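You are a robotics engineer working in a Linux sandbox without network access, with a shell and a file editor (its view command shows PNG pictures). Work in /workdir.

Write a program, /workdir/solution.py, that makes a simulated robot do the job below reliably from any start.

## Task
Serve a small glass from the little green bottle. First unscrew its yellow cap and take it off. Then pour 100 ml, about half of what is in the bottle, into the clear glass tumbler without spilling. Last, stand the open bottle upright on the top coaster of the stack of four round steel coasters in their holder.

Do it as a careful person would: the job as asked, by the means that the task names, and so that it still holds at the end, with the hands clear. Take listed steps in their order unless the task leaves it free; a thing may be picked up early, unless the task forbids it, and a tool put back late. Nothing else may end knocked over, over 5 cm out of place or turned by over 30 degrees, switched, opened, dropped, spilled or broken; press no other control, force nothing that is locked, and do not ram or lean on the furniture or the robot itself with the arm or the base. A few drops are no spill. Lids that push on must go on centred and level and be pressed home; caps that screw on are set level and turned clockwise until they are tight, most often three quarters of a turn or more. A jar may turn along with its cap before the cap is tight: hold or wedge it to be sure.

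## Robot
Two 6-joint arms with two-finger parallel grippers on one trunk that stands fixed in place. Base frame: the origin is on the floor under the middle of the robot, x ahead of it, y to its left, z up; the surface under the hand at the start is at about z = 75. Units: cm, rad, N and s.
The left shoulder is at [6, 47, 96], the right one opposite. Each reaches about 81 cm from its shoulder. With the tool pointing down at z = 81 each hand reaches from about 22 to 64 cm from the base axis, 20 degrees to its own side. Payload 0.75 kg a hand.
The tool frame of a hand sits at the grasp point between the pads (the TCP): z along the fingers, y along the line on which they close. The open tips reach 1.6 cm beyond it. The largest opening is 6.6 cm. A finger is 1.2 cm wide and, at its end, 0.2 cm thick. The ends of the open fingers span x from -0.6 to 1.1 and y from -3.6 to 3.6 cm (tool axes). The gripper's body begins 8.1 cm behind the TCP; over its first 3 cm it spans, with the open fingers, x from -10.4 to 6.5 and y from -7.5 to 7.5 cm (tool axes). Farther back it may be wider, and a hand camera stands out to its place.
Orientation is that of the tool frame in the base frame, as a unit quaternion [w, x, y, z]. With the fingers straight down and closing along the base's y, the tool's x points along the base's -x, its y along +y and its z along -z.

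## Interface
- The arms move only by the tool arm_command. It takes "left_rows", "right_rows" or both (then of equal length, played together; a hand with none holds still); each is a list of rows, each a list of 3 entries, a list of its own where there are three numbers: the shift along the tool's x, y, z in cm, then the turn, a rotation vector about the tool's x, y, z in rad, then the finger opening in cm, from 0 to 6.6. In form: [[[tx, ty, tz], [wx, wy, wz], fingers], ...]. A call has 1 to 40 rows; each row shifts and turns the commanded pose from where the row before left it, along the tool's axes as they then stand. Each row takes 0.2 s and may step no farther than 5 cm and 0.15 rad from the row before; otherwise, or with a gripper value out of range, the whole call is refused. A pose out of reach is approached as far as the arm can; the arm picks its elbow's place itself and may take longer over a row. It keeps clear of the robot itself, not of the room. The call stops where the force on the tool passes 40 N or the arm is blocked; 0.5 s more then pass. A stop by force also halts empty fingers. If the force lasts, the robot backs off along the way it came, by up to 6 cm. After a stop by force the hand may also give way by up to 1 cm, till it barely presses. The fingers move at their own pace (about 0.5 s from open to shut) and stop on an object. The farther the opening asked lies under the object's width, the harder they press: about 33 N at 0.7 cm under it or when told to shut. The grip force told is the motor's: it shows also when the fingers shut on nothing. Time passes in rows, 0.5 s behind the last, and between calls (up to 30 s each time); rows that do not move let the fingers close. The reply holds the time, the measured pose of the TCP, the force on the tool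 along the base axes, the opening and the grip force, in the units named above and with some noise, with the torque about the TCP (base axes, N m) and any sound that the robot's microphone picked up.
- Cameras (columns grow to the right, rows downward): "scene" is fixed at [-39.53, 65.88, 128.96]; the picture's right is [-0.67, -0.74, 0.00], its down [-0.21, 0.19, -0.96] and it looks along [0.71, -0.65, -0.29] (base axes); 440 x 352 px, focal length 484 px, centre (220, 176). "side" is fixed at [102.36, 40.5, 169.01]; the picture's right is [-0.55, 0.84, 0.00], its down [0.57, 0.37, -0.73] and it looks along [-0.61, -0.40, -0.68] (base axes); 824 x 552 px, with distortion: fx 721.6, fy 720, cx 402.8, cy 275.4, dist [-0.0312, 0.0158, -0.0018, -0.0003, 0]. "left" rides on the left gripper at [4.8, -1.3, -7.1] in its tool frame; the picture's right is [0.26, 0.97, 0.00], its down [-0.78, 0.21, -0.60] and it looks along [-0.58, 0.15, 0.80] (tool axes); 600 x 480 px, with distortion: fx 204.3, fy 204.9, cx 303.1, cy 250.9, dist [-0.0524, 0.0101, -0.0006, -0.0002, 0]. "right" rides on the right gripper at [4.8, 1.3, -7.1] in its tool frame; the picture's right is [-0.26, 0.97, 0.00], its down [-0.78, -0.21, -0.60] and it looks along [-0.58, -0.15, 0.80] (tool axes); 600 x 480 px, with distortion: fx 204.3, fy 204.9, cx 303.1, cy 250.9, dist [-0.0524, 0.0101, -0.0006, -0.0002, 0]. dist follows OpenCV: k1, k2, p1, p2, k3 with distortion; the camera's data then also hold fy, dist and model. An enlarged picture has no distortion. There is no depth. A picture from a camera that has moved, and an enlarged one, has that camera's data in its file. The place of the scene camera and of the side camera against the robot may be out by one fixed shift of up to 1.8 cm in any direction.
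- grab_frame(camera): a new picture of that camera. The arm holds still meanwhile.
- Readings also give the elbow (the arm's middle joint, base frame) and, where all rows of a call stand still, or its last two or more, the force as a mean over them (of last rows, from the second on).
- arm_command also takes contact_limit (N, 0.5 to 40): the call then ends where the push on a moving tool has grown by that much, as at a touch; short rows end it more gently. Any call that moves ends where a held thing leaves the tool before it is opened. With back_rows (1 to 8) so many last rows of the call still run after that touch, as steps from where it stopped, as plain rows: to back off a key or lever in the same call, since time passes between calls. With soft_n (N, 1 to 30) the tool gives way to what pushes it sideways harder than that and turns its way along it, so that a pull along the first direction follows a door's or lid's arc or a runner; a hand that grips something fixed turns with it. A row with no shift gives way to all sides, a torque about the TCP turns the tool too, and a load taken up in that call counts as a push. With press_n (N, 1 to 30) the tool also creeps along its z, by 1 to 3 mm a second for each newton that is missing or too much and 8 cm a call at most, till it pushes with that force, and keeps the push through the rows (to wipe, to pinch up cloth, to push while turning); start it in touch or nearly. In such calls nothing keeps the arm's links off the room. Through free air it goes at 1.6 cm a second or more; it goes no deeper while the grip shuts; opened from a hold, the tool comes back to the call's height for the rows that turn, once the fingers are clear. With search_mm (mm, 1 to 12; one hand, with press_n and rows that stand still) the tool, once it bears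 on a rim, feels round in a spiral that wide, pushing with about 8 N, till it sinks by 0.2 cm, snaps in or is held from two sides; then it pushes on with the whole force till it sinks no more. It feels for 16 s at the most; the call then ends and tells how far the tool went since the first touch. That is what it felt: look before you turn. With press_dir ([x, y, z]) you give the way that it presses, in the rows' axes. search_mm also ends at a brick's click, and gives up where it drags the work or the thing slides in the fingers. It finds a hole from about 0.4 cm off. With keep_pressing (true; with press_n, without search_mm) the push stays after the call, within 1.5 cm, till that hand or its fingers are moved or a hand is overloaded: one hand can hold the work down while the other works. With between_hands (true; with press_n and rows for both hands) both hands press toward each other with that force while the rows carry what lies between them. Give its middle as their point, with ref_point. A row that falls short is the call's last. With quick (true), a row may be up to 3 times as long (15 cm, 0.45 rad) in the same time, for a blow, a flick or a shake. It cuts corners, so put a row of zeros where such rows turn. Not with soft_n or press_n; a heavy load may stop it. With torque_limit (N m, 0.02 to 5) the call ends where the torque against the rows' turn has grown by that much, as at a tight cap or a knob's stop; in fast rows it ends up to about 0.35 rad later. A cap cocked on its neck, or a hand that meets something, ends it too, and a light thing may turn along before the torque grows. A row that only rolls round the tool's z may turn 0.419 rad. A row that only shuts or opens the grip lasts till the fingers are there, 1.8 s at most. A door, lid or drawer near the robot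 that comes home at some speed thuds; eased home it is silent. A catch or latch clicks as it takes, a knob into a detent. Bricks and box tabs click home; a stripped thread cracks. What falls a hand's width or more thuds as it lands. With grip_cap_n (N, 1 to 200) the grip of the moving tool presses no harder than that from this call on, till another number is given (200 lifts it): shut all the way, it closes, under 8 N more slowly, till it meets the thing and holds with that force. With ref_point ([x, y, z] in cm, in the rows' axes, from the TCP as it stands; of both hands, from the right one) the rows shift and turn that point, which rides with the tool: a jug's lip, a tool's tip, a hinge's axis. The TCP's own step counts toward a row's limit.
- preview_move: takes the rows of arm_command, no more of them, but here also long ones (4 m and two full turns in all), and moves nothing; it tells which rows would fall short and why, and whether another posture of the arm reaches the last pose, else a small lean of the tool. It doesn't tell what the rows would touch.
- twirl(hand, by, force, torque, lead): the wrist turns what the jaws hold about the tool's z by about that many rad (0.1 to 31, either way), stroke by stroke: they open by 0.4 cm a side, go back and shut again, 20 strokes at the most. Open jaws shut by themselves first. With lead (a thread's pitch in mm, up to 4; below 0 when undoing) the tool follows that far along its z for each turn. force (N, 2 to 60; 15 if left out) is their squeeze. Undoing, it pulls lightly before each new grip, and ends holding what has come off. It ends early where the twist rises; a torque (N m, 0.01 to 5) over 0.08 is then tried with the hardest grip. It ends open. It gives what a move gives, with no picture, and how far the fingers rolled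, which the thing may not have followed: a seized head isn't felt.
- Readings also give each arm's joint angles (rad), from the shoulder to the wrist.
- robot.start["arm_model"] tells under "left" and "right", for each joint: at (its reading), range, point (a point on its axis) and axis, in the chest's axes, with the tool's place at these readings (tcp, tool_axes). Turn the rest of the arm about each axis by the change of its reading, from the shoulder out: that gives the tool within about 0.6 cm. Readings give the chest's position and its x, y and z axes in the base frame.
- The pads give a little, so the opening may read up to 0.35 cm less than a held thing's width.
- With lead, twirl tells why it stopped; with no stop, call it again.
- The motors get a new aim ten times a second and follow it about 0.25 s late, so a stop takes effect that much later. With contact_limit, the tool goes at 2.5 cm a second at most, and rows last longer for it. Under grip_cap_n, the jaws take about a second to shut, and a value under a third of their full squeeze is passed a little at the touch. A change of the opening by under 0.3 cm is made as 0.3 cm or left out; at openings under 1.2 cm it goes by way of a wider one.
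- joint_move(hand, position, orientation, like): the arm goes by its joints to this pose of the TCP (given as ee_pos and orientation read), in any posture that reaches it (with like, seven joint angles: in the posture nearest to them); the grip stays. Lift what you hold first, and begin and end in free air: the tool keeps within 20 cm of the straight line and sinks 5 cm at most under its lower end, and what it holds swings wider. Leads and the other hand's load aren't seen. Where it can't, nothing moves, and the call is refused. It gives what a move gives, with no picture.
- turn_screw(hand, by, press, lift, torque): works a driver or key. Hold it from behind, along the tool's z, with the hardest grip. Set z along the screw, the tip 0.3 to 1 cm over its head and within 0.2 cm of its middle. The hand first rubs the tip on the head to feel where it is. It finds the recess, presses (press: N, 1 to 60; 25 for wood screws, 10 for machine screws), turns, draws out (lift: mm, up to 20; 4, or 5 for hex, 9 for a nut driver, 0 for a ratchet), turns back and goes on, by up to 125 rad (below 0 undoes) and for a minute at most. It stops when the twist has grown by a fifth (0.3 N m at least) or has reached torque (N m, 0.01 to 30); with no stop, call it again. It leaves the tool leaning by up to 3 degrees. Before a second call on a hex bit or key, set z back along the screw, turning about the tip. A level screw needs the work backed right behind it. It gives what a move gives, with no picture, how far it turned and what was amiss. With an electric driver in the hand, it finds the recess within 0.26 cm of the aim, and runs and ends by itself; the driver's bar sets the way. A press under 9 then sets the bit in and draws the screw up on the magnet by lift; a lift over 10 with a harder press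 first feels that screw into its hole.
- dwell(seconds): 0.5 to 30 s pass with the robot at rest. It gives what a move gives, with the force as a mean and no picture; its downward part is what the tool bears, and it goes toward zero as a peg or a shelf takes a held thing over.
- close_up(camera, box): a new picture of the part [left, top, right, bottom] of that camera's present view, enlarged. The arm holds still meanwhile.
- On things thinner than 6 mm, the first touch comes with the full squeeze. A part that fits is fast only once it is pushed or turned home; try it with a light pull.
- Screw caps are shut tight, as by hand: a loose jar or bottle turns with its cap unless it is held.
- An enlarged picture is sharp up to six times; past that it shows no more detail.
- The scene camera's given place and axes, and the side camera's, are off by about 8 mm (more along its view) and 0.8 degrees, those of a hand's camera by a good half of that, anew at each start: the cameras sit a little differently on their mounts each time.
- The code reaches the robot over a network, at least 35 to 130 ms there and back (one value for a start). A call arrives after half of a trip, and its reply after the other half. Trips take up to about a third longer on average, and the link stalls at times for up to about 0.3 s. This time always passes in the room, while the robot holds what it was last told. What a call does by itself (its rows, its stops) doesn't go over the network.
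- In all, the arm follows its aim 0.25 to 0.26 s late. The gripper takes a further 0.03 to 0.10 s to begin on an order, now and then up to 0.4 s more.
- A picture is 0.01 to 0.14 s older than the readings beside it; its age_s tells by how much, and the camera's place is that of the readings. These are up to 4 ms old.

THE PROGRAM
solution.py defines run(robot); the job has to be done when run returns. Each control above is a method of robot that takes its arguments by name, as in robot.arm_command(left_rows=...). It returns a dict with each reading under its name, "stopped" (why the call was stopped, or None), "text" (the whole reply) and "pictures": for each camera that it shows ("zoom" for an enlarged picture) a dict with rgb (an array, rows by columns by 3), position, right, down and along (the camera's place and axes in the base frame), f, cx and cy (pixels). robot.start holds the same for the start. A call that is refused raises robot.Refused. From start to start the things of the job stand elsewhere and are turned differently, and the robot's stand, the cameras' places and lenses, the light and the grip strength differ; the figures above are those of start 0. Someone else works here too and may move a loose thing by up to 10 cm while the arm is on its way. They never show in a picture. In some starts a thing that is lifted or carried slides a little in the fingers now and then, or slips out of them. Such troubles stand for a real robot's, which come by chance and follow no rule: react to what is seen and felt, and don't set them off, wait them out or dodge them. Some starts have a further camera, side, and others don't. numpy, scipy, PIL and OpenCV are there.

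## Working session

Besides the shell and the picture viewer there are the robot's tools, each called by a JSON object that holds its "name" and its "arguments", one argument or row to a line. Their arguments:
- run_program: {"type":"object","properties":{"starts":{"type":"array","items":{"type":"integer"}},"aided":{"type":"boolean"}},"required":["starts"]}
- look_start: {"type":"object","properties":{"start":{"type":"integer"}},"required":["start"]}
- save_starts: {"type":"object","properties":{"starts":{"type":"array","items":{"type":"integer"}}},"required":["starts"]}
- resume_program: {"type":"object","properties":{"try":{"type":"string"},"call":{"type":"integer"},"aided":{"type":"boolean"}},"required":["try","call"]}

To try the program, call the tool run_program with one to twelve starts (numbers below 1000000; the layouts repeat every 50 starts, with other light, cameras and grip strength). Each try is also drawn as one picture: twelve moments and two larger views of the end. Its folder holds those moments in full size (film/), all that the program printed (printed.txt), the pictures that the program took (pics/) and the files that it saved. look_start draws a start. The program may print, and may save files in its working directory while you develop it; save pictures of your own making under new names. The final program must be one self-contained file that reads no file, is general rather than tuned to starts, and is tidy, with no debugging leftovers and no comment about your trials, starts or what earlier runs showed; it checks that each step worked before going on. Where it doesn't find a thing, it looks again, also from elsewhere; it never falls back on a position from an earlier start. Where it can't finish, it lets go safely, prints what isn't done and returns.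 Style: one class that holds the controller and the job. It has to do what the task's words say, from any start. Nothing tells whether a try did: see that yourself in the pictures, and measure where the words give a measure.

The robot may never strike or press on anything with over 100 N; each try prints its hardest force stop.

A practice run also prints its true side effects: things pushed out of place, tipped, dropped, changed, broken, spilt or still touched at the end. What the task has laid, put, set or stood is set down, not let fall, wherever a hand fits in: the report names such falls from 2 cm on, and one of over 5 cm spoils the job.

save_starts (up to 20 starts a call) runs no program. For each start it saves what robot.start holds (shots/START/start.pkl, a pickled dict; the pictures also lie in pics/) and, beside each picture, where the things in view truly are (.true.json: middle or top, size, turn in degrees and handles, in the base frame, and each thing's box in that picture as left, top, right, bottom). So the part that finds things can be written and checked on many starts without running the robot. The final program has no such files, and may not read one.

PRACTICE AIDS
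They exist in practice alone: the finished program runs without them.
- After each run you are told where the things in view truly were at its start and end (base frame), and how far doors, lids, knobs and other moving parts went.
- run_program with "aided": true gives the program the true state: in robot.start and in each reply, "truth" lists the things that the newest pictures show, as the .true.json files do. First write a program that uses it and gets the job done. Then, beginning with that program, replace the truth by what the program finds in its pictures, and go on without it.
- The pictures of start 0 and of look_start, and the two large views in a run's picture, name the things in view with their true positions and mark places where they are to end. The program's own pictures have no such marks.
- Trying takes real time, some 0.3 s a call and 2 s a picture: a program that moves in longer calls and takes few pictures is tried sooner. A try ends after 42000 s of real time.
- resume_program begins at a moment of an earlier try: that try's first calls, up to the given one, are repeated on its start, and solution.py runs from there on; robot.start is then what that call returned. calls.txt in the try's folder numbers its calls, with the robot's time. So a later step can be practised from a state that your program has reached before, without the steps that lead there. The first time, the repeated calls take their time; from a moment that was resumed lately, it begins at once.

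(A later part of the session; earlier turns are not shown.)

```bash
cd /workdir && cat mk.sh && ./mk.sh && wc -l solution.py && sed -n 1,400p solution.py
```

```text
#!/bin/bash
# mk.sh            -> final program;  mk.sh exp.py -> dev program
if [ -z "$1" ]; then cat src/[0-8]*.py > solution.py; else cat src/[0-79]*.py $1 > solution.py; fi
python3 -m py_compile solution.py && wc -l solution.py
1079 solution.py
1079 solution.py
"""Uncaps the green bottle, pours 100 ml into the tumbler and stands the bottle on the coasters.

One hand, the holder, grips the bottle from the side. The other, the helper, unscrews the cap and
then serves as the eye. The hands' true angles are several degrees from their readings, so every
fine move rests on shapes fitted to the hand cameras' pictures. Units: cm, rad, s, ml.
"""
from itertools import groupby, product
from types import SimpleNamespace as Record

import cv2
import numpy as np
from scipy.spatial.transform import Rotation

deg = np.radians
UP = np.array([0.0, 0.0, 1.0])
TABLE_Z = 75.0
WORK_AREA = ((20.0, 74.0), (-27.0, 33.0))
WORK_MIDDLE = np.append(np.mean(WORK_AREA, axis=1), TABLE_Z + 5)
SERVING_ML, SHORTFALL_ML = 100.0, 7.0
ATTEMPTS = 8

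SIDE = {"left": 1, "right": -1}
OTHER = {"left": "right", "right": "left"}
JOINTS = [0, 1, 3, 4, 5, 6]
FRICTION = deg([0.12, 0.85, 0.4, 0.3, 0.3, 0.3])  # how far a moving joint trails its aim, 50 cm out
OPEN, BOTTLE_GRIP, CAP_GRIP = 6.6, 4.0, 2.8  # openings asked of the fingers
CARRYING = Record(height=5.5, pitch=deg(25))  # the grip at the bottle's middle, well below its taper
STEADYING = Record(height=7.6, pitch=deg(12))  # the grip that leaves the helper room at the cap
LOOSE_HEIGHT = 7.0  # a carrying grip that has slid up to here is renewed
LIFTS = Record(table=1.8, cap=4.1, coasters=5.8, tumbler=12.0)  # of the bottle's foot, to pass over these
DRY_TILT, MOST_TILT = deg(45), deg(108)  # as the holder's roll
CAP_HEIGHT, CAP_ROLL = 15.3, 2.85  # of the helper on the cap
TOP_DOWN_REACH, POUR_REACH = 52.0, 70.0
LIFT_REACH = 65.5  # farther out, the shoulder can lower the bottle but not raise it
STAND_X, STAND_Z = 15.5, 83.3  # the front edge of the robot's own stand
CLUTTER_Y, CLUTTER_Z = 32.0, 88.0  # the left of the desk is kept clear of, up to this height
ELBOW_ROOM = {"bottle": 12, "tumbler": 12, "coasters": 10, "cap": 7}

# For the left hand; the right one's are mirrored.
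LOOKOUTS = [(28, 19, 108), (45, 26, 109), (36, 15, 112), (48, 29, 102)]
# The helper's view of a thing: its elevation, and its azimuths counted from the holder's arm.
WATCH_FROM = {"tumbler": (25, [47, 57, 67, 37]), "coasters": (33, [78, 93, 63, 48])}
LEAST_QUALITY = 0.38

# In the tool frame: the outlines of the open fingers and of their cut-outs as the right camera sees
# them, and points on the outside of a hand.
FINGER_EDGES = [[(-1.4, 3.57, -3.1), (-0.12, 3.26, 1.6), (0.91, 3.26, 1.6), (1.72, 4.24, -1.6)],
                [(-0.79, 3.66, -4.0), (0.41, 3.35, -0.4), (1.2, 3.64, -4.0)],
                [(-1.26, -3.41, -3.1), (-0.1, -3.32, 1.6), (0.9, -3.32, 1.6), (1.66, -4.38, -1.6)],
                [(-0.68, -3.54, -4.0), (0.39, -3.36, -0.4), (1.24, -3.48, -4.0)]]
HAND = np.array([(x, side * y, z) for side in (-1, 1) for x, y, z in [
    (0.4, 3.6, 1.6), (1.6, 4.5, -1), (2.3, 5.6, -4), (3, 5.6, -7), (3.5, 7.5, -8.1), (3.5, 7.5, -11),
    (3.5, 4, -10), (-3.5, 7.5, -8.1), (6.5, 2.5, -7), (6.5, 2.5, -10), (6.5, 0, -8.5),
    (-10.4, 2.2, -8.1), (-7, 2.2, -8.1), (3, 3, -15), (3, 3, -20)]])

# Shapes of revolution. profile: (height, radius, colour of the stretch above), circles: further
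# edges as (height, radius, thickness).
BODY = [(0.0, 2.25, "green"), (0.25, 2.55, "green"), (0.7, 2.72, "green"), (1.45, 2.83, None),
        (8.45, 2.83, "green"), (9.1, 2.74, "green"), (10.0, 2.52, "green"), (11.0, 2.16, "green"),
        (11.8, 1.83, "clear"), (12.4, 1.7, "clear"), (12.9, 1.72, "clear"), (13.05, 2.02, "yellow")]
LABEL = [(1.45, 2.83, 0), (8.45, 2.83, 0)]
CAPPED = Record(profile=BODY + [(14.88, 2.02, "yellow"), (15.13, 1.8, "yellow")],
                circles=LABEL, opaque=True)
UNCAPPED = Record(profile=BODY + [(13.45, 2.02, "clear"), (13.5, 1.75, None), (14.8, 1.72, None)],
                  circles=LABEL, opaque=True)
TUMBLER = Record(profile=[(0.0, 3.55, "clear"), (0.6, 3.58, None), (9.1, 3.96, "clear")],
                 circles=[(9.07, 3.84, 0.11), (1.2, 3.3, 0)], opaque=False)
COASTERS = Record(profile=[(0.0, 4.55, None), (0.3, 4.55, "clear"), (0.31, 4.04, None), (3.1, 4.04, "clear")],
                  circles=[(3.1, 4.04, 0), (3.1, 3.44, 0)], opaque=True)
CAP = Record(profile=[(0.0, 2.05, "yellow"), (1.5, 2.05, "yellow")])
GLASS_FLOOR, GLASS_RIM = 1.2, 9.1
GLASS_RADII = (3.25, 3.65)  # inside, at the floor and at the rim
COLOUR_STEP = {"green": (0.0, 1.0, 0.5), "yellow": (0.2, 0.3, 0.9), None: (0.0, 0.0, 0.0)}


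def unit(v):
    v = np.asarray(v, float)
    return v / np.maximum(np.linalg.norm(v, axis=-1, keepdims=True), 1e-9)


def at_height(point, z):
    return np.array([point[0], point[1], z], float)


def mirrored(hand, point):
    return np.multiply(point, [1.0, SIDE[hand], 1.0])


def heading(v):
    return np.arctan2(v[1], v[0])


def along(yaw):
    return np.array([np.cos(yaw), np.sin(yaw), 0.0])


def angle(a, b):
    return np.arccos(np.clip(unit(a) @ unit(b), -1, 1))


def rot(vector):
    return Rotation.from_rotvec(np.asarray(vector, float)).as_matrix()


def rotvec(matrix):
    return Rotation.from_matrix(matrix).as_rotvec()


def turn_onto(a, b):
    """The least rotation that takes direction a to direction b."""
    return rot(unit(np.cross(a, b)) * angle(a, b))


def ring(axis, radius):
    """Points of a circle round an axis through the origin."""
    return radius * np.array([along(turn) for turn in np.linspace(0, 2 * np.pi, 13)]) @ turn_onto(UP, axis).T


def distance(a, b):
    """Distance over the table, heights aside."""
    return np.linalg.norm(np.subtract(a, b)[..., :2], axis=-1)


def tool_frame(yaw, pitch, roll=0.0):
    """Tool axes with the fingers pointing along yaw and pitched down; unrolled, the camera is underneath."""
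    z = along(yaw) * np.cos(pitch) - UP * np.sin(pitch)
    y = along(yaw + np.pi / 2)
    return np.column_stack([np.cross(y, z), y, z]) @ rot(UP * roll)


def gripping(foot, grip, yaw, back=0.0):
    """The pose of a hand that is so far short of a grip on the bottle with its foot here."""
    axes = tool_frame(yaw, grip.pitch)
    return foot + grip.height * UP - back * axes[:, 2], axes


def facing(look, turn=0.0):
    """Tool axes that put a direction in the free part of the camera's view, under the fingers."""
    return tool_frame(heading(look) + turn, deg(4) - np.arcsin(unit(look)[2]))


def project(pic, points):
    """Pixels of base-frame points in a picture."""
    d = np.asarray(points, float) - pic["position"]
    depth = np.maximum(d @ pic["along"], 0.5)
    x, y = d @ pic["right"] / depth, d @ pic["down"] / depth
    if "dist" in pic:
        k1, k2, p1, p2, k3 = pic["dist"]
        r = np.minimum(x * x + y * y, 5.0)
        gain = 1 + k1 * r + k2 * r ** 2 + k3 * r ** 3
        x, y = (x * gain + 2 * p1 * x * y + p2 * (r + 2 * x * x),
                y * gain + 2 * p2 * x * y + p1 * (r + 2 * y * y))
    return np.stack([pic["cx"] - 0.5 + pic["f"] * x, pic["cy"] - 0.5 + pic.get("fy", pic["f"]) * y], -1)


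def in_picture(pic, pixels, margin=2):
    height, width = pic["rgb"].shape[:2]
    return ((pixels > margin) & (pixels < np.array([width, height]) - 1 - margin)).all(-1)


def colours(pic):
    """Per pixel: brightness, green over red and green over blue, as logarithms."""
    if "colours" not in pic:
        r, g, b = cv2.split(np.log(cv2.GaussianBlur(pic["rgb"].astype(np.float32), (0, 0), 0.8) + 10))
        pic["colours"] = cv2.merge([(r + g + b) * 0.25, g - r, g - b])
    return pic["colours"]


def sample(image, pixels):
    pixels = pixels.astype(np.float32)
    return cv2.remap(image, pixels[..., 0], pixels[..., 1], cv2.INTER_LINEAR, borderMode=cv2.BORDER_REPLICATE)


def outline(shape, foot, axis, eye, spacing=0.3):
    """Points of the shape's visible edges, their outward normals and the colour step expected."""
    heights, radii = np.array([row[:2] for row in shape.profile]).T
    eye_z = (eye - foot) @ axis
    towards = eye - foot - eye_z * axis
    eye_r = np.linalg.norm(towards)
    basis = np.array([unit(towards), np.cross(axis, unit(towards)), axis])
    slopes = np.r_[-np.pi / 2, np.arctan2(-np.diff(radii), np.diff(heights)), np.pi / 2]
    parts = []

    def add(z, r, t, lean, colour, shift=0.0):
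        z, r, t, lean = np.broadcast_arrays(z, r, t, lean)
        normal = np.c_[np.cos(t) * np.cos(lean), np.sin(t) * np.cos(lean), np.sin(lean)]
        point = np.c_[r * np.cos(t), r * np.sin(t), z] + shift * normal
        parts.append(np.c_[point, normal, np.tile(COLOUR_STEP[colour], (len(t), 1))])

    def circle(z, r):
        t = np.linspace(-np.pi, np.pi, int(2 * np.pi * r / spacing), endpoint=False)
        return t, np.arctan((r - eye_r * np.cos(t)) / (eye_z - z + 1e-9))

    for k, (z, r, colour) in enumerate(shape.profile):
        if colour == "clear":
            continue
        t, lean = circle(z, r)
        on_corner = (lean > slopes[k]) & (lean < slopes[k + 1])
        add(z, r, t[on_corner], lean[on_corner], colour)
        if k + 1 < len(heights):
            steps = max(1, round((heights[k + 1] - z) / spacing))
            zs = z + (np.arange(steps) + 0.5) / steps * (heights[k + 1] - z)
            rs = np.interp(zs, heights, radii)
            cosine = (rs + np.tan(slopes[k + 1]) * (zs - eye_z)) / eye_r
            seen = np.abs(cosine) < 1
            for side in (-1, 1):
                add(zs[seen], rs[seen], side * np.arccos(cosine[seen]), slopes[k + 1], colour)
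    for z, r, thickness in shape.circles:
        t, lean = circle(z, r)
        for shift in {-thickness, thickness}:
            add(z, r, t, lean, None, shift)
    edges = np.vstack(parts)
    if shape.opaque:
        way = unit(np.array([eye_r, 0, eye_z]) - edges[:, :3])
        ray = edges[:, None, :3] + way[:, None] * np.linspace(0.3, 14, 50)[:, None]
        inside = np.hypot(ray[..., 0], ray[..., 1]) < np.interp(ray[..., 2], heights, radii, 0, 0) - 0.03
        edges, way = edges[~inside.any(1)], way[~inside.any(1)]
        if eye_z > 2.5 * eye_r:  # seen from above, many edges lie over one another: they count once
            cells = np.round(way * (eye_z - heights[-1] / 2) / (1.3 * spacing))
            edges = edges[np.unique(cells, axis=0, return_index=True)[1]]
    return foot + edges[:, :3] @ basis, edges[:, 3:6] @ basis, edges[:, 6:]


def edge_candidates(pic, points, normals, steps, reach):
    """For each point the clearest edges along its normal: offsets (cm) and strengths (0 to 1)."""
    pixels = project(pic, points)
    shifts = [project(pic, points + 0.05 * v) - pixels for v in (normals, np.cross(normals, unit(points - pic["position"])))]
    tangent = unit(shifts[1])
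    across = (shifts[0] - tangent * (shifts[0] * tangent).sum(1, keepdims=True)) / 0.05
    per_cm = np.linalg.norm(across, axis=1)
    span = int(np.clip(reach * np.median(per_cm), 4, 70))
    line = pixels[:, None] + np.arange(-span, span + 1)[:, None] * unit(across)[:, None]
    values = np.mean([sample(colours(pic), line + k * tangent[:, None]) for k in (-4, -2, 0, 2, 4)], 0)
    step = values[:, :-2] - values[:, 2:]
    coloured = steps.any(1)[:, None]
    strength = np.linalg.norm(step, axis=2) * np.where(coloured, 0.35, 1.0)
    strength += np.maximum(0, (step * steps[:, None]).sum(2))
    before, middle, after = strength[:, :-2], strength[:, 1:-1], strength[:, 2:]
    peak = (middle > before) & (middle >= after) & in_picture(pic, line[:, 2:-2])
    place = np.arange(2 - span, span - 1) + (after - before) / (2 * np.maximum(2 * middle - before - after, 1e-6))
    best = np.argsort(-middle * peak, axis=1)[:, :6]
    height = np.take_along_axis(middle * peak, best, 1) ** 2
    offsets = np.clip(np.take_along_axis(place, best, 1), -span, span) / per_cm[:, None]
    return offsets, height / (height + 0.1 ** 2), per_cm


def best_match(jacobian, offsets, strengths, coarse, fine, starts):
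    """The parameters (unit normal a priori) that lay most points on edges, and the points' merits."""
    count = jacobian.shape[1]
    x = np.random.default_rng(0).normal(size=(starts, count))
    x[0] = 0
    widths = np.repeat(np.geomspace(coarse, fine, 7), 2)
    for width in widths:
        miss = offsets - (x @ jacobian.T)[..., None]
        merit = strengths * np.exp(-0.5 * (miss / width) ** 2)
        weight = merit / (merit.sum(2, keepdims=True) + 0.4) / (3 * width) ** 2
        system = (jacobian.T * weight.sum(2)[:, None]) @ jacobian + np.eye(count)
        x += np.linalg.solve(system, ((weight * miss).sum(2) @ jacobian - x)[..., None])[..., 0]
    merit = (strengths * np.exp(-0.5 * ((offsets - (x @ jacobian.T)[..., None]) / fine) ** 2)).max(2)
    winner = np.argmax(merit.sum(1) - 0.5 * (x ** 2).sum(1))
    return x[winner], merit[winner]


def fit_shape(pic, shape, foot, axis, slack=0.7, lean=deg(5)):
    """Fits a shape's foot and axis to a picture, starting within about slack and lean of them."""
    half = shape.profile[-1][0] / 2
    middle, quality = foot + half * axis, 0.0
    for scale, starts in ((1.0, 80), (0.5, 30), (0.25, 1)):
        points, normals, steps = outline(shape, middle - half * axis, axis, pic["position"])
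        seen = in_picture(pic, project(pic, points))
        if seen.mean() < 0.5:
            return Record(foot=foot, axis=axis, quality=0.0)
        points, normals, steps = points[seen], normals[seen], steps[seen]
        view = middle - pic["position"]
        deep = max(0.05 * np.linalg.norm(view), slack)
        shifts = scale * (slack * np.eye(3) + (deep - slack) * np.outer(unit(view), unit(view)))
        turns = scale * lean * turn_onto(UP, axis)[:, :2]
        jacobian = np.c_[normals @ shifts, np.cross(points - middle, normals) @ turns]
        offsets, strengths, per_cm = edge_candidates(pic, points, normals, steps, scale * 2.5 * slack)
        fine = max(0.04, 0.8 / np.median(per_cm))
        x, merit = best_match(jacobian, offsets, strengths, max(fine, 0.4 * scale * slack), fine, starts)
        middle, axis = middle + shifts @ x[:3], rot(turns @ x[3:]) @ axis
        quality = merit.mean() * min(1.0, seen.mean() / 0.8)
    return Record(foot=middle - half * axis, axis=axis, quality=quality)


def likely_places(pic, shape, near=None, axis=UP, count=3):
    """Feet, on the table as a somewhat tilted camera sees it, where edges run like the shape's outline."""
    if "grain" not in pic:
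        gx, gy = (cv2.Sobel(colours(pic), cv2.CV_32F, *order) / 4 for order in ((1, 0), (0, 1)))
        energy = (gx * gx + gy * gy).sum(2)
        grain = cv2.merge([(gx * gx - gy * gy).sum(2), (2 * gx * gy).sum(2)]) / (energy + 0.05 ** 2)[..., None]
        pic["grain"] = cv2.GaussianBlur(grain, (0, 0), pic["f"] / 160)
    area = WORK_AREA if near is None else [(v - 4, v + 4.1) for v in near[:2]]
    found = []
    for x, y in product(np.arange(*area[0], 4), np.arange(*area[1], 4)):
        foot = np.array([x, y, TABLE_Z if near is None else near[2]])
        view = foot + axis * shape.profile[-1][0] / 2 - pic["position"]
        if not in_picture(pic, project(pic, pic["position"] + view), -0.1 * pic["f"]):
            continue
        points, normals, _ = outline(shape, foot, axis, pic["position"], 0.7)
        tangents = np.cross(normals, unit(points - pic["position"]))
        run = project(pic, points + 0.05 * tangents) - project(pic, points)
        turn = 2 * np.arctan2(run[:, 0], -run[:, 1])
        step, side = 0.01 * np.linalg.norm(view), unit(np.cross(view, UP))
        shifts = np.array(list(product(np.arange(-2.4, 2.5, step), step * np.arange(-12, 13))))
        shifts = shifts @ [side, np.cross(side, unit(view))]
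        pixels = project(pic, points + shifts[:, None])
        agreement = (sample(pic["grain"], pixels) * np.c_[np.cos(turn), np.sin(turn)]).sum(2)
        score = (agreement * in_picture(pic, pixels)).mean(1)
        found.append((score.max(), foot + shifts[score.argmax()]))
    places = []
    for score, foot in sorted(found, key=lambda entry: -entry[0]):
        if all(angle(foot - pic["position"], other - pic["position"]) > 0.05 for _, other in places):
            places.append((score, foot))
    return places[:count]


def find_shape(pics, shape, near=None, axis=UP):
    """The good fits of a shape in these pictures, the best first."""
    guesses = [(score, foot, pic) for pic in pics for score, foot in likely_places(pic, shape, near, axis)]
    guesses.sort(key=lambda guess: -guess[0])
    fits = [fit_shape(pic, shape, foot, axis, 0.8) for _, foot, pic in guesses[:8]]
    return sorted((fit for fit in fits if fit.quality > LEAST_QUALITY), key=lambda fit: -fit.quality)


def juice_volume(pic, glass):
    """Millilitres in the fitted tumbler, from the height up to which juice hides its far wall."""
    side = unit(np.cross(glass.axis, glass.foot - pic["position"]))
    turns = np.linspace(-1.0, 1.0, 31)
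    outward = np.outer(np.cos(turns), np.cross(side, glass.axis)) + np.outer(np.sin(turns), side)
    heights = np.arange(GLASS_FLOOR, GLASS_RIM, 0.02)
    radii = np.interp(heights, (GLASS_FLOOR, GLASS_RIM), GLASS_RADII)
    wall = glass.foot + np.outer(heights, glass.axis) + outward[:, None] * radii[:, None]
    _, over_red, over_blue = cv2.split(sample(colours(pic), project(pic, wall)))
    juice = (over_red + over_blue > 0.45) & (over_red < 0.15)
    levels = np.sort(np.cumsum(juice - 0.5, axis=1).argmax(1))
    level = int(levels[12:-4].mean())  # reflections and the bottle in front can only make a level too low
    return 0.02 * np.pi * (radii[:level] ** 2).sum()


def fit_mount(pic, position, axes):
    """The camera's shift on its mount (tool axes) that lays the open fingers' edges on the picture's."""
    points, tangents = [], []
    side = np.sign((pic["position"] - position) @ axes[:, 1])
    for edge in FINGER_EDGES:
        corners = position + np.multiply(edge, [1, side, 1]) @ axes.T
        for a, b in zip(corners, corners[1:]):
            stretch = np.linspace(a, b, int(3 * np.linalg.norm(b - a)) + 7)[1:-1]
            points += list(stretch)
            tangents += [b - a] * len(stretch)
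    points, shift = np.array(points), np.zeros(3)
    spread = np.eye(3) + np.outer(axes.T @ pic["along"], axes.T @ pic["along"])
    for slack, starts in ((0.45, 300), (0.1, 1)):
        moved = dict(pic, position=pic["position"] + axes @ shift)
        normals = unit(np.cross(tangents, points - moved["position"]))
        offsets, strengths, _ = edge_candidates(moved, points, normals, 0 * points, 3.5 * slack)
        x, merit = best_match(-slack * normals @ axes @ spread, offsets, strengths, 0.5 * slack, 0.04, starts)
        shift += slack * spread @ x
    return shift, merit.mean()


def arm_geometry(start, hand):
    """Shoulder, link lengths and limits; joints count as yaw, lift, elbow, twist, bend and roll."""
    model = start["arm_model"][hand]
    points, axes = np.array(model["point"]), np.array(model["axis"])
    links = np.diff([points[1], points[3], points[5], model["tcp"]], axis=0)
    signs = np.sign([axes[0] @ UP, 1, 1, axes[4] @ links[1], 1, axes[6] @ links[2]])
    crook = angle(links[0], UP) * np.sign(links[0] @ links[1]) - model["at"][1]
    zero = np.array([0, crook, -crook, 0, 0, 0])
    limits = np.array(model["range"])[JOINTS] + zero[:, None]
    limits[2, 0] = 0.55  # with a straighter elbow, friction alone reads as an overload
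    return Record(shoulder=points[1] + start["chest position"], lengths=np.linalg.norm(links, axis=1),
                  signs=signs, zero=zero, low=limits[:, 0], high=limits[:, 1], inward=-deg(40) * SIDE[hand])


def forward(arm, q):
    """Position and axes of the tool at these joint angles."""
    upper = rot(UP * q[0]) @ rot([0, q[1], 0])
    fore = upper @ rot([0, q[2], 0])
    axes = fore @ rot(UP * q[3]) @ rot([0, q[4], 0]) @ rot(UP * q[5])
    return arm.shoulder + arm.lengths @ np.array([upper[:, 2], fore[:, 2], axes[:, 2]]), axes


def inverse(arm, position, axes, twist=0.0):
    """Joint angles for a pose, or as far toward it as the arm stretches, with the forearm near this twist."""
    upper, fore, hand = arm.lengths
    wrist = position - hand * axes[:, 2] - arm.shoulder
    elbow = np.arccos(np.clip((wrist @ wrist - upper ** 2 - fore ** 2) / (2 * upper * fore), -1, np.cos(arm.low[2])))
    lift = angle(wrist, UP) - np.arctan2(fore * np.sin(elbow), upper + fore * np.cos(elbow))
    rest = (rot(UP * heading(wrist)) @ rot([0, lift + elbow, 0]) @ rot(UP * twist)).T @ axes
    x, y, z = rest[:, 2]
    turn = np.arctan(x * y / (x * x + 1e-5))
    bend = np.arctan2(x * np.cos(turn) + y * np.sin(turn), z)
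    roll = heading(((rot(UP * turn) @ rot([0, bend, 0])).T @ rest)[:, 0])
    return np.array([heading(wrist), lift, elbow, twist + turn, bend, roll])


def in_range(arm, q, margin=0.03):
    return bool(np.all((q > arm.low + margin) & (q < arm.high - margin)))
```

```bash
cd /workdir && sed -n 400,760p solution.py
```

```text
    return bool(np.all((q > arm.low + margin) & (q < arm.high - margin)))


class Job:
    """The controller of both arms and their cameras, and the steps of the job."""

    def __init__(self, robot):
        self.robot = robot
        self.reading = robot.start
        self.arms = {hand: arm_geometry(robot.start, hand) for hand in SIDE}
        for hand, arm in self.arms.items():
            arm.aim, arm.slack, arm.opening, arm.side_on = self.joints(hand), np.zeros(6), OPEN, False
            arm.lens, arm.mount, arm.mount_merit = None, np.zeros(3), 0.0
        self.shapes = {"bottle": CAPPED, "coasters": COASTERS, "tumbler": TUMBLER, "cap": CAP}
        self.places = {}
        self.holder, self.helper = "left", "right"
        # While the bottle is held: its axis in the holder's tool frame, as read and as the holder sees it.
        self.held_axis, self.seen_axis = None, None
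        self.grip_height, self.lifted = CARRYING.height, False
        self.floor = TABLE_Z  # the table's height in the holder's readings
        self.served, self.placed = 0.0, False

    # ---- Readings and moves

    def call(self, name, **arguments):
        reply = getattr(self.robot, name)(**arguments)
        if "left_ee_pos" in reply:
            self.reading = reply
        return reply

    def pose(self, hand):
        w, x, y, z = self.reading[hand + "_orientation"]
        return np.array(self.reading[hand + "_ee_pos"], float), Rotation.from_quat([x, y, z, w]).as_matrix()

    def position(self, hand):
        return self.pose(hand)[0]

    def joints(self, hand):
        arm = self.arms[hand]
        return np.array(self.reading[hand + "_joint angles"])[JOINTS] * arm.signs + arm.zero

    def width(self, hand):
        return self.reading[hand + "_gripper_width"]

    def bearing(self, hand, position):
        """The yaw that keeps a hand at this position in the plane of its arm."""
        return heading(position - self.arms[hand].shoulder)

    def span(self, hand, position):
        return distance(position, self.arms[hand].shoulder)

    def radial(self, hand, position, pitch, roll=0.0):
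        return position, tool_frame(self.bearing(hand, position), pitch, roll)

    def reachable(self, hand, position, axes, twist=0.0):
        return in_range(self.arms[hand], inverse(self.arms[hand], position, axes, twist))

    def send(self, hand, aims):
        """Commands a run of joint aims as rows; tells whether they all ran."""
        arm, rows, ends = self.arms[hand], [], []
        position, axes = forward(arm, arm.aim)
        for before, aim in zip([arm.aim] + aims, aims):
            goal, goal_axes = forward(arm, aim)
            parts = int(max(np.linalg.norm(goal - position) / 4.5, np.linalg.norm(rotvec(axes.T @ goal_axes)) / 0.14)) + 1
            for q in np.linspace(before, aim, parts + 1)[1:]:
                goal, goal_axes = forward(arm, q)
                rows.append([(axes.T @ (goal - position)).tolist(), rotvec(axes.T @ goal_axes).tolist(), arm.opening])
                ends.append(q)
                position, axes = goal, goal_axes
        for first in range(0, len(rows), 40):
            reply = self.call("arm_command", **{hand + "_rows": rows[first:first + 40]})
            arm.aim = ends[:first + 40][-1]
            if reply["stopped"] or "short" in reply["text"]:
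                arm.aim, arm.slack = self.joints(hand), np.zeros(6)
                return False
        return True

    def follow(self, hand, way):
        """Leads the readings through joint angles: each aim runs ahead by the joint's friction and sag."""
        arm, aims = self.arms[hand], []
        here = self.joints(hand)
        sag = arm.aim - here - arm.slack
        for q in way:
            friction = FRICTION * [1, self.span(hand, forward(arm, q)[0]) / 50, 1, 1, 1, 1]
            arm.slack = np.clip(arm.slack + 4 * (q - here), -friction, friction)
            aims.append(q + arm.slack + sag)
            here = q
        return self.send(hand, aims)

    def go(self, hand, *poses, pace=2.5):
        """Moves smoothly through the poses at about pace cm a row."""
        arm = self.arms[hand]
        way = [self.joints(hand)]
        for pose in poses:
            way.append(inverse(arm, *pose, np.clip(way[-1][3], -1, 1) if arm.side_on else arm.inward))
        way = np.array(way)
        if not all(in_range(arm, q, -0.01) for q in way[1:]):
            raise RuntimeError(f"the {hand} hand cannot reach {np.round(poses[-1][0])}")
        places = np.array([forward(arm, q)[0] for q in way])
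        effort = np.maximum(np.linalg.norm(np.diff(places, axis=0), axis=1), 25 * np.abs(np.diff(way, axis=0)).max(1))
        effort = np.r_[0, np.cumsum(effort + 1e-6)]
        share = np.linspace(0, 1, int(1.25 * effort[-1] / pace) + 2)[1:]
        share -= 0.5 * np.sin(2 * np.pi * share) / (2 * np.pi)
        way = np.column_stack([np.interp(share * effort[-1], effort, column) for column in way.T])
        for _ in range(4):
            arrived = self.follow(hand, way)
            self.check_hold()
            if arrived:
                return
            way = way[np.argmin(np.linalg.norm(way - self.joints(hand), axis=1)):]
        raise RuntimeError(f"the {hand} arm is blocked")

    def settle(self, hand, position, axes, within=0.25, pace=1.5):
        for _ in range(4):
            self.go(hand, (position, axes), pace=pace)
            now, now_axes = self.pose(hand)
            if max(np.linalg.norm(now - position), 12 * np.linalg.norm(rotvec(now_axes.T @ axes))) < within:
                return

    def shift(self, hand, by, pace=1.5):
        position, axes = self.pose(hand)
        self.go(hand, (position + by / 2, axes), (position + by, axes), pace=pace)

    def fingers(self, hand, opening, rows=3):
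        self.arms[hand].opening = opening
        for _ in range(3):
            if self.send(hand, [self.arms[hand].aim] * rows):
                return

    def lower(self, hand, depth, give):
        """Lowers the hand until it has stood still for give cm of its aim's way down, then stops pressing."""
        arm, (start, axes) = self.arms[hand], self.pose(hand)
        lost, resting = 0.0, arm.aim
        while lost < give:
            height = self.position(hand)[2]
            if height < start[2] - depth:
                raise RuntimeError("there is nothing underneath to set it on")
            self.follow(hand, [inverse(arm, at_height(start, height - 0.6), axes)])
            sunk = height - self.position(hand)[2]
            lost, resting = (lost + 0.6 - sunk, resting) if sunk < 0.3 else (0.0, arm.aim)
        self.send(hand, [(arm.aim + 3 * resting) / 4])

    def check_hold(self):
        if self.held_axis is not None and self.width(self.holder) < 4.5:
            self.held_axis = None
            raise RuntimeError("the bottle has slipped out of the fingers")
        if self.width(self.helper) < CAP_GRIP + 0.3:
            self.fingers(self.helper, 5.6)
            raise RuntimeError("the cap has slipped out of the fingers")

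    # ---- Seeing

    def picture(self, hand, box=None):
        reply = self.call("close_up", camera=hand, box=box) if box else self.call("grab_frame", camera=hand)
        pic = {key: np.asarray(value) for key, value in reply["pictures"]["zoom" if box else hand].items()}
        arm, (position, axes) = self.arms[hand], self.pose(hand)
        if not box:
            arm.lens = dict(pic, position=axes.T @ (pic["position"] - position),
                            **{key: axes.T @ pic[key] for key in ("right", "down", "along")})
            if self.width(hand) > OPEN - 0.15:
                shift, merit = fit_mount(pic, position, axes)
                if merit > arm.mount_merit:
                    arm.mount, arm.mount_merit = shift, merit
        return dict(pic, position=pic["position"] + axes @ arm.mount)

    def close_up(self, hand, centre, radius):
        """An enlarged picture of a ball in the room, or as much of it as is in view."""
        lens, (position, axes) = self.arms[hand].lens, self.pose(hand)
        centre = axes.T @ (centre - position) - self.arms[hand].mount
        size = np.array(lens["rgb"].shape[1::-1])
        pixels = np.clip(project(lens, centre + ring(centre - lens["position"], radius)), 0, size)
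        half = size * np.clip((np.ptp(pixels, axis=0) / size).max(), 1 / 6, 1) / 2
        middle = np.clip((pixels.min(0) + pixels.max(0)) / 2, half, size - half)
        return self.picture(hand, [int(v) for v in np.r_[middle - half, middle + half]])

    def standing(self, hand, name, pics, near=None):
        """The fits of a thing that stand upright on the table, each with its place once it is levelled."""
        position = self.position(hand)
        fits = find_shape(pics, self.shapes[name], near)
        for fit in fits:
            fit.place = position + turn_onto(fit.axis, UP) @ (fit.foot - position)
        return [fit for fit in fits if abs(fit.place[2] - TABLE_Z) < 2.5 and angle(fit.axis, UP) < deg(10)]

    def sight(self, hand, name):
        """Looks closely at where a thing stood; gives its fit, or None."""
        place, half = self.places[name], self.shapes[name].profile[-1][0] / 2
        fits = self.standing(hand, name, [self.close_up(hand, place + half * UP, half + 7)], place)
        if fits:
            self.places[name] = at_height(fits[0].place, TABLE_Z)
        return fits[0] if fits else None

    def expect(self, hand, name):
        fit = self.sight(hand, name)
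        if fit is None:
            raise RuntimeError(f"the {hand} hand does not see the {name} where expected")
        return fit

    def look_out(self, hand, lookout=LOOKOUTS[0]):
        position, self.arms[hand].side_on = mirrored(hand, lookout), False
        self.go(hand, (position, facing(WORK_MIDDLE - position)), pace=3.5)

    def survey(self):
        """Looks from one lookout after another until two of them agree on each thing's place."""
        seen = {name: [] for name in ["tumbler", "coasters"] + ["bottle"] * (self.held_axis is None)}
        for lookout, hand in product(LOOKOUTS, [hand for hand in SIDE if self.arms[hand].opening > 5]):
            self.look_out(hand, lookout)
            self.picture(hand)
            pics = [self.close_up(hand, WORK_MIDDLE + (x, y, 0), 17) for x, y in product((-10, 10), (-11, 11))]
            for name in list(seen):
                fits = self.standing(hand, name, pics)
                pairs = [pair for pair in product(fits, seen[name]) if distance(pair[0].place, pair[1].place) < 4.5]
                seen[name] += fits
                if pairs:
                    one, other = max(pairs, key=lambda pair: pair[0].quality + pair[1].quality)
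                    self.places[name] = at_height((one.place + other.place) / 2, TABLE_Z)
                    del seen[name]
            if not seen:
                return
        if set(seen) - set(self.places):
            raise RuntimeError("cannot find the " + " or the ".join(seen))

    def watch(self, name):
        """Brings the helper's camera to a place from which it sees a thing well; gives the thing's fit."""
        hand, (elevation, azimuths) = self.helper, WATCH_FROM[name]
        self.arms[hand].opening = OPEN
        for azimuth in azimuths:
            yaw = self.bearing(self.holder, self.places[name]) + SIDE[hand] * deg(azimuth)
            back = along(yaw) * np.cos(deg(elevation)) + UP * np.sin(deg(elevation))
            axes = facing(-back, -SIDE[hand] * deg(13))
            position = self.places[name] + 7 * UP + 31 * back - axes @ self.arms[hand].lens["position"]
            if all(self.reachable(hand, position + rise * UP, axes, self.arms[hand].inward) for rise in (0, 6)):
                self.go(hand, (position + 6 * UP, axes), (position, axes), pace=3.5)
                known, fit = self.places[name], self.sight(hand, name)
                if fit:
                    if distance(known, fit.place) < 3.5:
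                        self.places[name] = at_height((known + fit.place) / 2, TABLE_Z)
                    return fit
        raise RuntimeError(f"the {hand} hand does not see the {name} where expected")

    def compare(self, name, thing):
        """Fits the held bottle beside a thing and corrects the thing's place by it; gives the bottle's true axis."""
        position, axes = self.pose(self.holder)
        level, axis = turn_onto(thing.axis, UP), axes @ self.held_axis
        middle = thing.foot + level.T @ (position - self.places[name])
        pic = self.close_up(self.helper, middle, 12)
        fits = []
        for lean in [np.zeros(3)] + [deg(7) * along(yaw) for yaw in deg([0, 90, 180, 270])]:
            guess = rot(lean) @ level.T @ axis
            fits += find_shape([pic], self.shapes["bottle"], middle - CARRYING.height * guess, guess)
            if any(fit.quality > 1.3 * LEAST_QUALITY for fit in fits):
                break
        if not fits:
            raise RuntimeError(f"the {self.helper} hand does not see the bottle")
        fit = max(fits, key=lambda fit: fit.quality)
        self.places[name] = position - level @ (fit.foot + CARRYING.height * fit.axis - thing.foot)
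        return level @ fit.axis

    def study_grip(self):
        """Follows the bottle with the holder's own camera, should it have slid or tipped between the fingers."""
        (position, axes), pic = self.pose(self.holder), self.picture(self.holder)
        axis, before = axes @ self.seen_axis, self.grip_height
        fits = [fit_shape(pic, self.shapes["bottle"], position - height * axis, axis, 0.4, deg(4))
                for height in before + 0.5 * np.arange(-3, 10)]
        fit = max(fits, key=lambda fit: fit.quality - 0.02 * abs((position - fit.foot) @ fit.axis - before))
        if fit.quality > LEAST_QUALITY:
            self.held_axis = turn_onto(self.seen_axis, axes.T @ fit.axis) @ self.held_axis
            self.seen_axis, self.grip_height = axes.T @ fit.axis, (position - fit.foot) @ fit.axis
        if before <= LOOSE_HEIGHT < self.grip_height:
            raise RuntimeError("the bottle has slid in the fingers")

    def refit(self, name, fit):
        """Fits a thing anew where the helper has just seen it."""
        pic = self.close_up(self.helper, fit.foot + 4 * fit.axis, 9)
        fit = fit_shape(pic, self.shapes[name], fit.foot, fit.axis, 0.3, deg(1.5))
        if fit.quality < 0.7 * LEAST_QUALITY:
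            raise RuntimeError(f"the {self.helper} hand has lost sight of the {name}")
        return fit

    # ---- Planning

    def clearance(self, poses, names=("tumbler", "coasters", "cap"), points=HAND, doubt=0.0):
        """The least gap from points that ride on a hand to the named things and the stand, up to 3 cm."""
        points = np.vstack([position + points @ axes.T for position, axes in poses])
        x, y, z = points.T
        gaps = [3.0, *np.maximum(x - STAND_X, z - STAND_Z), *np.maximum(CLUTTER_Y - y, z - CLUTTER_Z)]
        for name in set(names) & set(self.places):
            heights, radii = np.array([row[:2] for row in self.shapes[name].profile]).T
            over = z - self.floor - heights[-1] - 0.5
            gaps += list(np.maximum(distance(points, self.places[name]) - radii.max() - doubt, over))
        return min(gaps)

    def side_grip(self, hand, place, run_up):
        """The merit and yaw of a hand's best way to hold the bottle at a place."""
        options = [(-np.inf, 0.0)]
        for turn in deg(np.arange(-40, 41, 5)):
            yaw = self.bearing(hand, place) + turn
            poses = [gripping(place, CARRYING, yaw, back) for back in np.linspace(0, run_up, 4)]
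            poses += [gripping(place, STEADYING, yaw, back) for back in (0, 4) if self.shapes["bottle"] is CAPPED]
            if all(self.reachable(hand, *pose) for pose in poses):
                strain = max(0, self.span(hand, place - 19 * along(yaw)) + 19 - LIFT_REACH)
                options.append((self.clearance(poses) - 2 * abs(turn) - 0.5 * strain, yaw))
        return max(options)

    def hands_for(self, name, reach):
        """The hands that have a thing within this reach, or else the nearer one."""
        spans = {hand: self.span(hand, self.places[name]) for hand in SIDE}
        return [hand for hand in SIDE if spans[hand] <= max(reach, min(spans.values()))]

    def free_spots(self, helper_reach, avoid=("tumbler", "coasters", "cap")):
        """Free places that both hands reach; first those nearest to the things that stand on the table."""
        centre = (self.places["tumbler"] + self.places["coasters"]) / 2
        spots = [at_height(centre + (x, y, 0), TABLE_Z) for x, y in product(np.arange(-27, 27, 1.5), repeat=2)]
        spots = [spot for spot in spots
                 if self.span(self.helper, spot) < helper_reach and self.span(self.holder, spot) < LIFT_REACH - 2
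                 and all(distance(spot, self.places[name]) > ELBOW_ROOM[name] for name in set(avoid) & set(self.places))]
        if not spots:
            raise RuntimeError("there is no free place on the table")
        return sorted(spots, key=lambda spot: distance(spot, centre))

    def holding(self, position, yaw, tilt=0.0, lean=0.0):
        """The holder's pose that has the bottle upright, or tipped to the hand's outer side, or leaning back."""
        roll = -heading(-self.held_axis) - SIDE[self.holder] * tilt
        return position, tool_frame(yaw, np.arcsin(-self.held_axis[2]) - lean, roll)

    def sparing(self, position, yaw, tilt=0.0, least_lean=0.0):
        """As holding; far out, it leans back so far that the shoulder need not raise the bottle."""
        hand = self.holder
        for lean in np.arange(least_lean, deg(30), deg(1)):
            pose = self.holding(position, yaw, tilt, lean)
            if self.span(hand, position) < LIFT_REACH or inverse(self.arms[hand], *pose)[1] > self.joints(hand)[1] - 0.005:
                break
        return pose

    def pouring(self, tilt, height=3.7):
        """The holder's pose beside the tumbler's rim, from which the bottle tips squarely across the arm."""
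        hand, rim = self.holder, self.places["tumbler"] + GLASS_RIM * UP
        bearing, share = self.bearing(hand, rim), min(1.0, tilt / DRY_TILT)
        position = rim + height * UP - (13.0 - 3.4 * share) * along(bearing + SIDE[hand] * np.pi / 2)
        return self.sparing(position, bearing - SIDE[hand] * deg(23), tilt, share * deg(13))

    def route(self, goal, yaw):
        """Level stretches of poses to a goal, along the curve on which the bottle can stay lowest."""
        hand, (position, axes) = self.holder, self.pose(self.holder)
        load = np.vstack([HAND] + [ring(self.held_axis, 2.8) - depth * self.held_axis for depth in (self.grip_height, 0)])
        levels = self.floor + self.grip_height + np.array(list(vars(LIFTS).values()))
        share = np.linspace(0, 1, 15)
        yaws = np.interp(share, (0, 1), (heading(axes[:, 2]), yaw))
        sideways = np.outer(np.sin(np.pi * share), unit(np.cross(goal - position, UP)))

        def best_level(point, yaw):
            heights = levels if self.span(hand, point) < LIFT_REACH else np.maximum(levels, goal[2])
            poses = [self.holding(at_height(point, z), yaw) for z in heights]
            gaps = [min(2.0, self.clearance([pose], points=load, doubt=1.0)) for pose in poses]
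            return max(zip(heights, gaps), key=lambda level: level[1] - 0.2 * level[0])

        options = []
        for bow in (0, -4, 4, -8, 8):
            points = np.linspace(position, goal, len(share)) + bow * sideways
            heights, gaps = np.transpose([best_level(*step) for step in zip(points, yaws)])
            heights = np.r_[np.maximum(heights[1:], heights[:-1]), goal[2]]
            heights = np.minimum(np.maximum.accumulate(heights), np.maximum.accumulate(heights[::-1])[::-1])[:-1]
```

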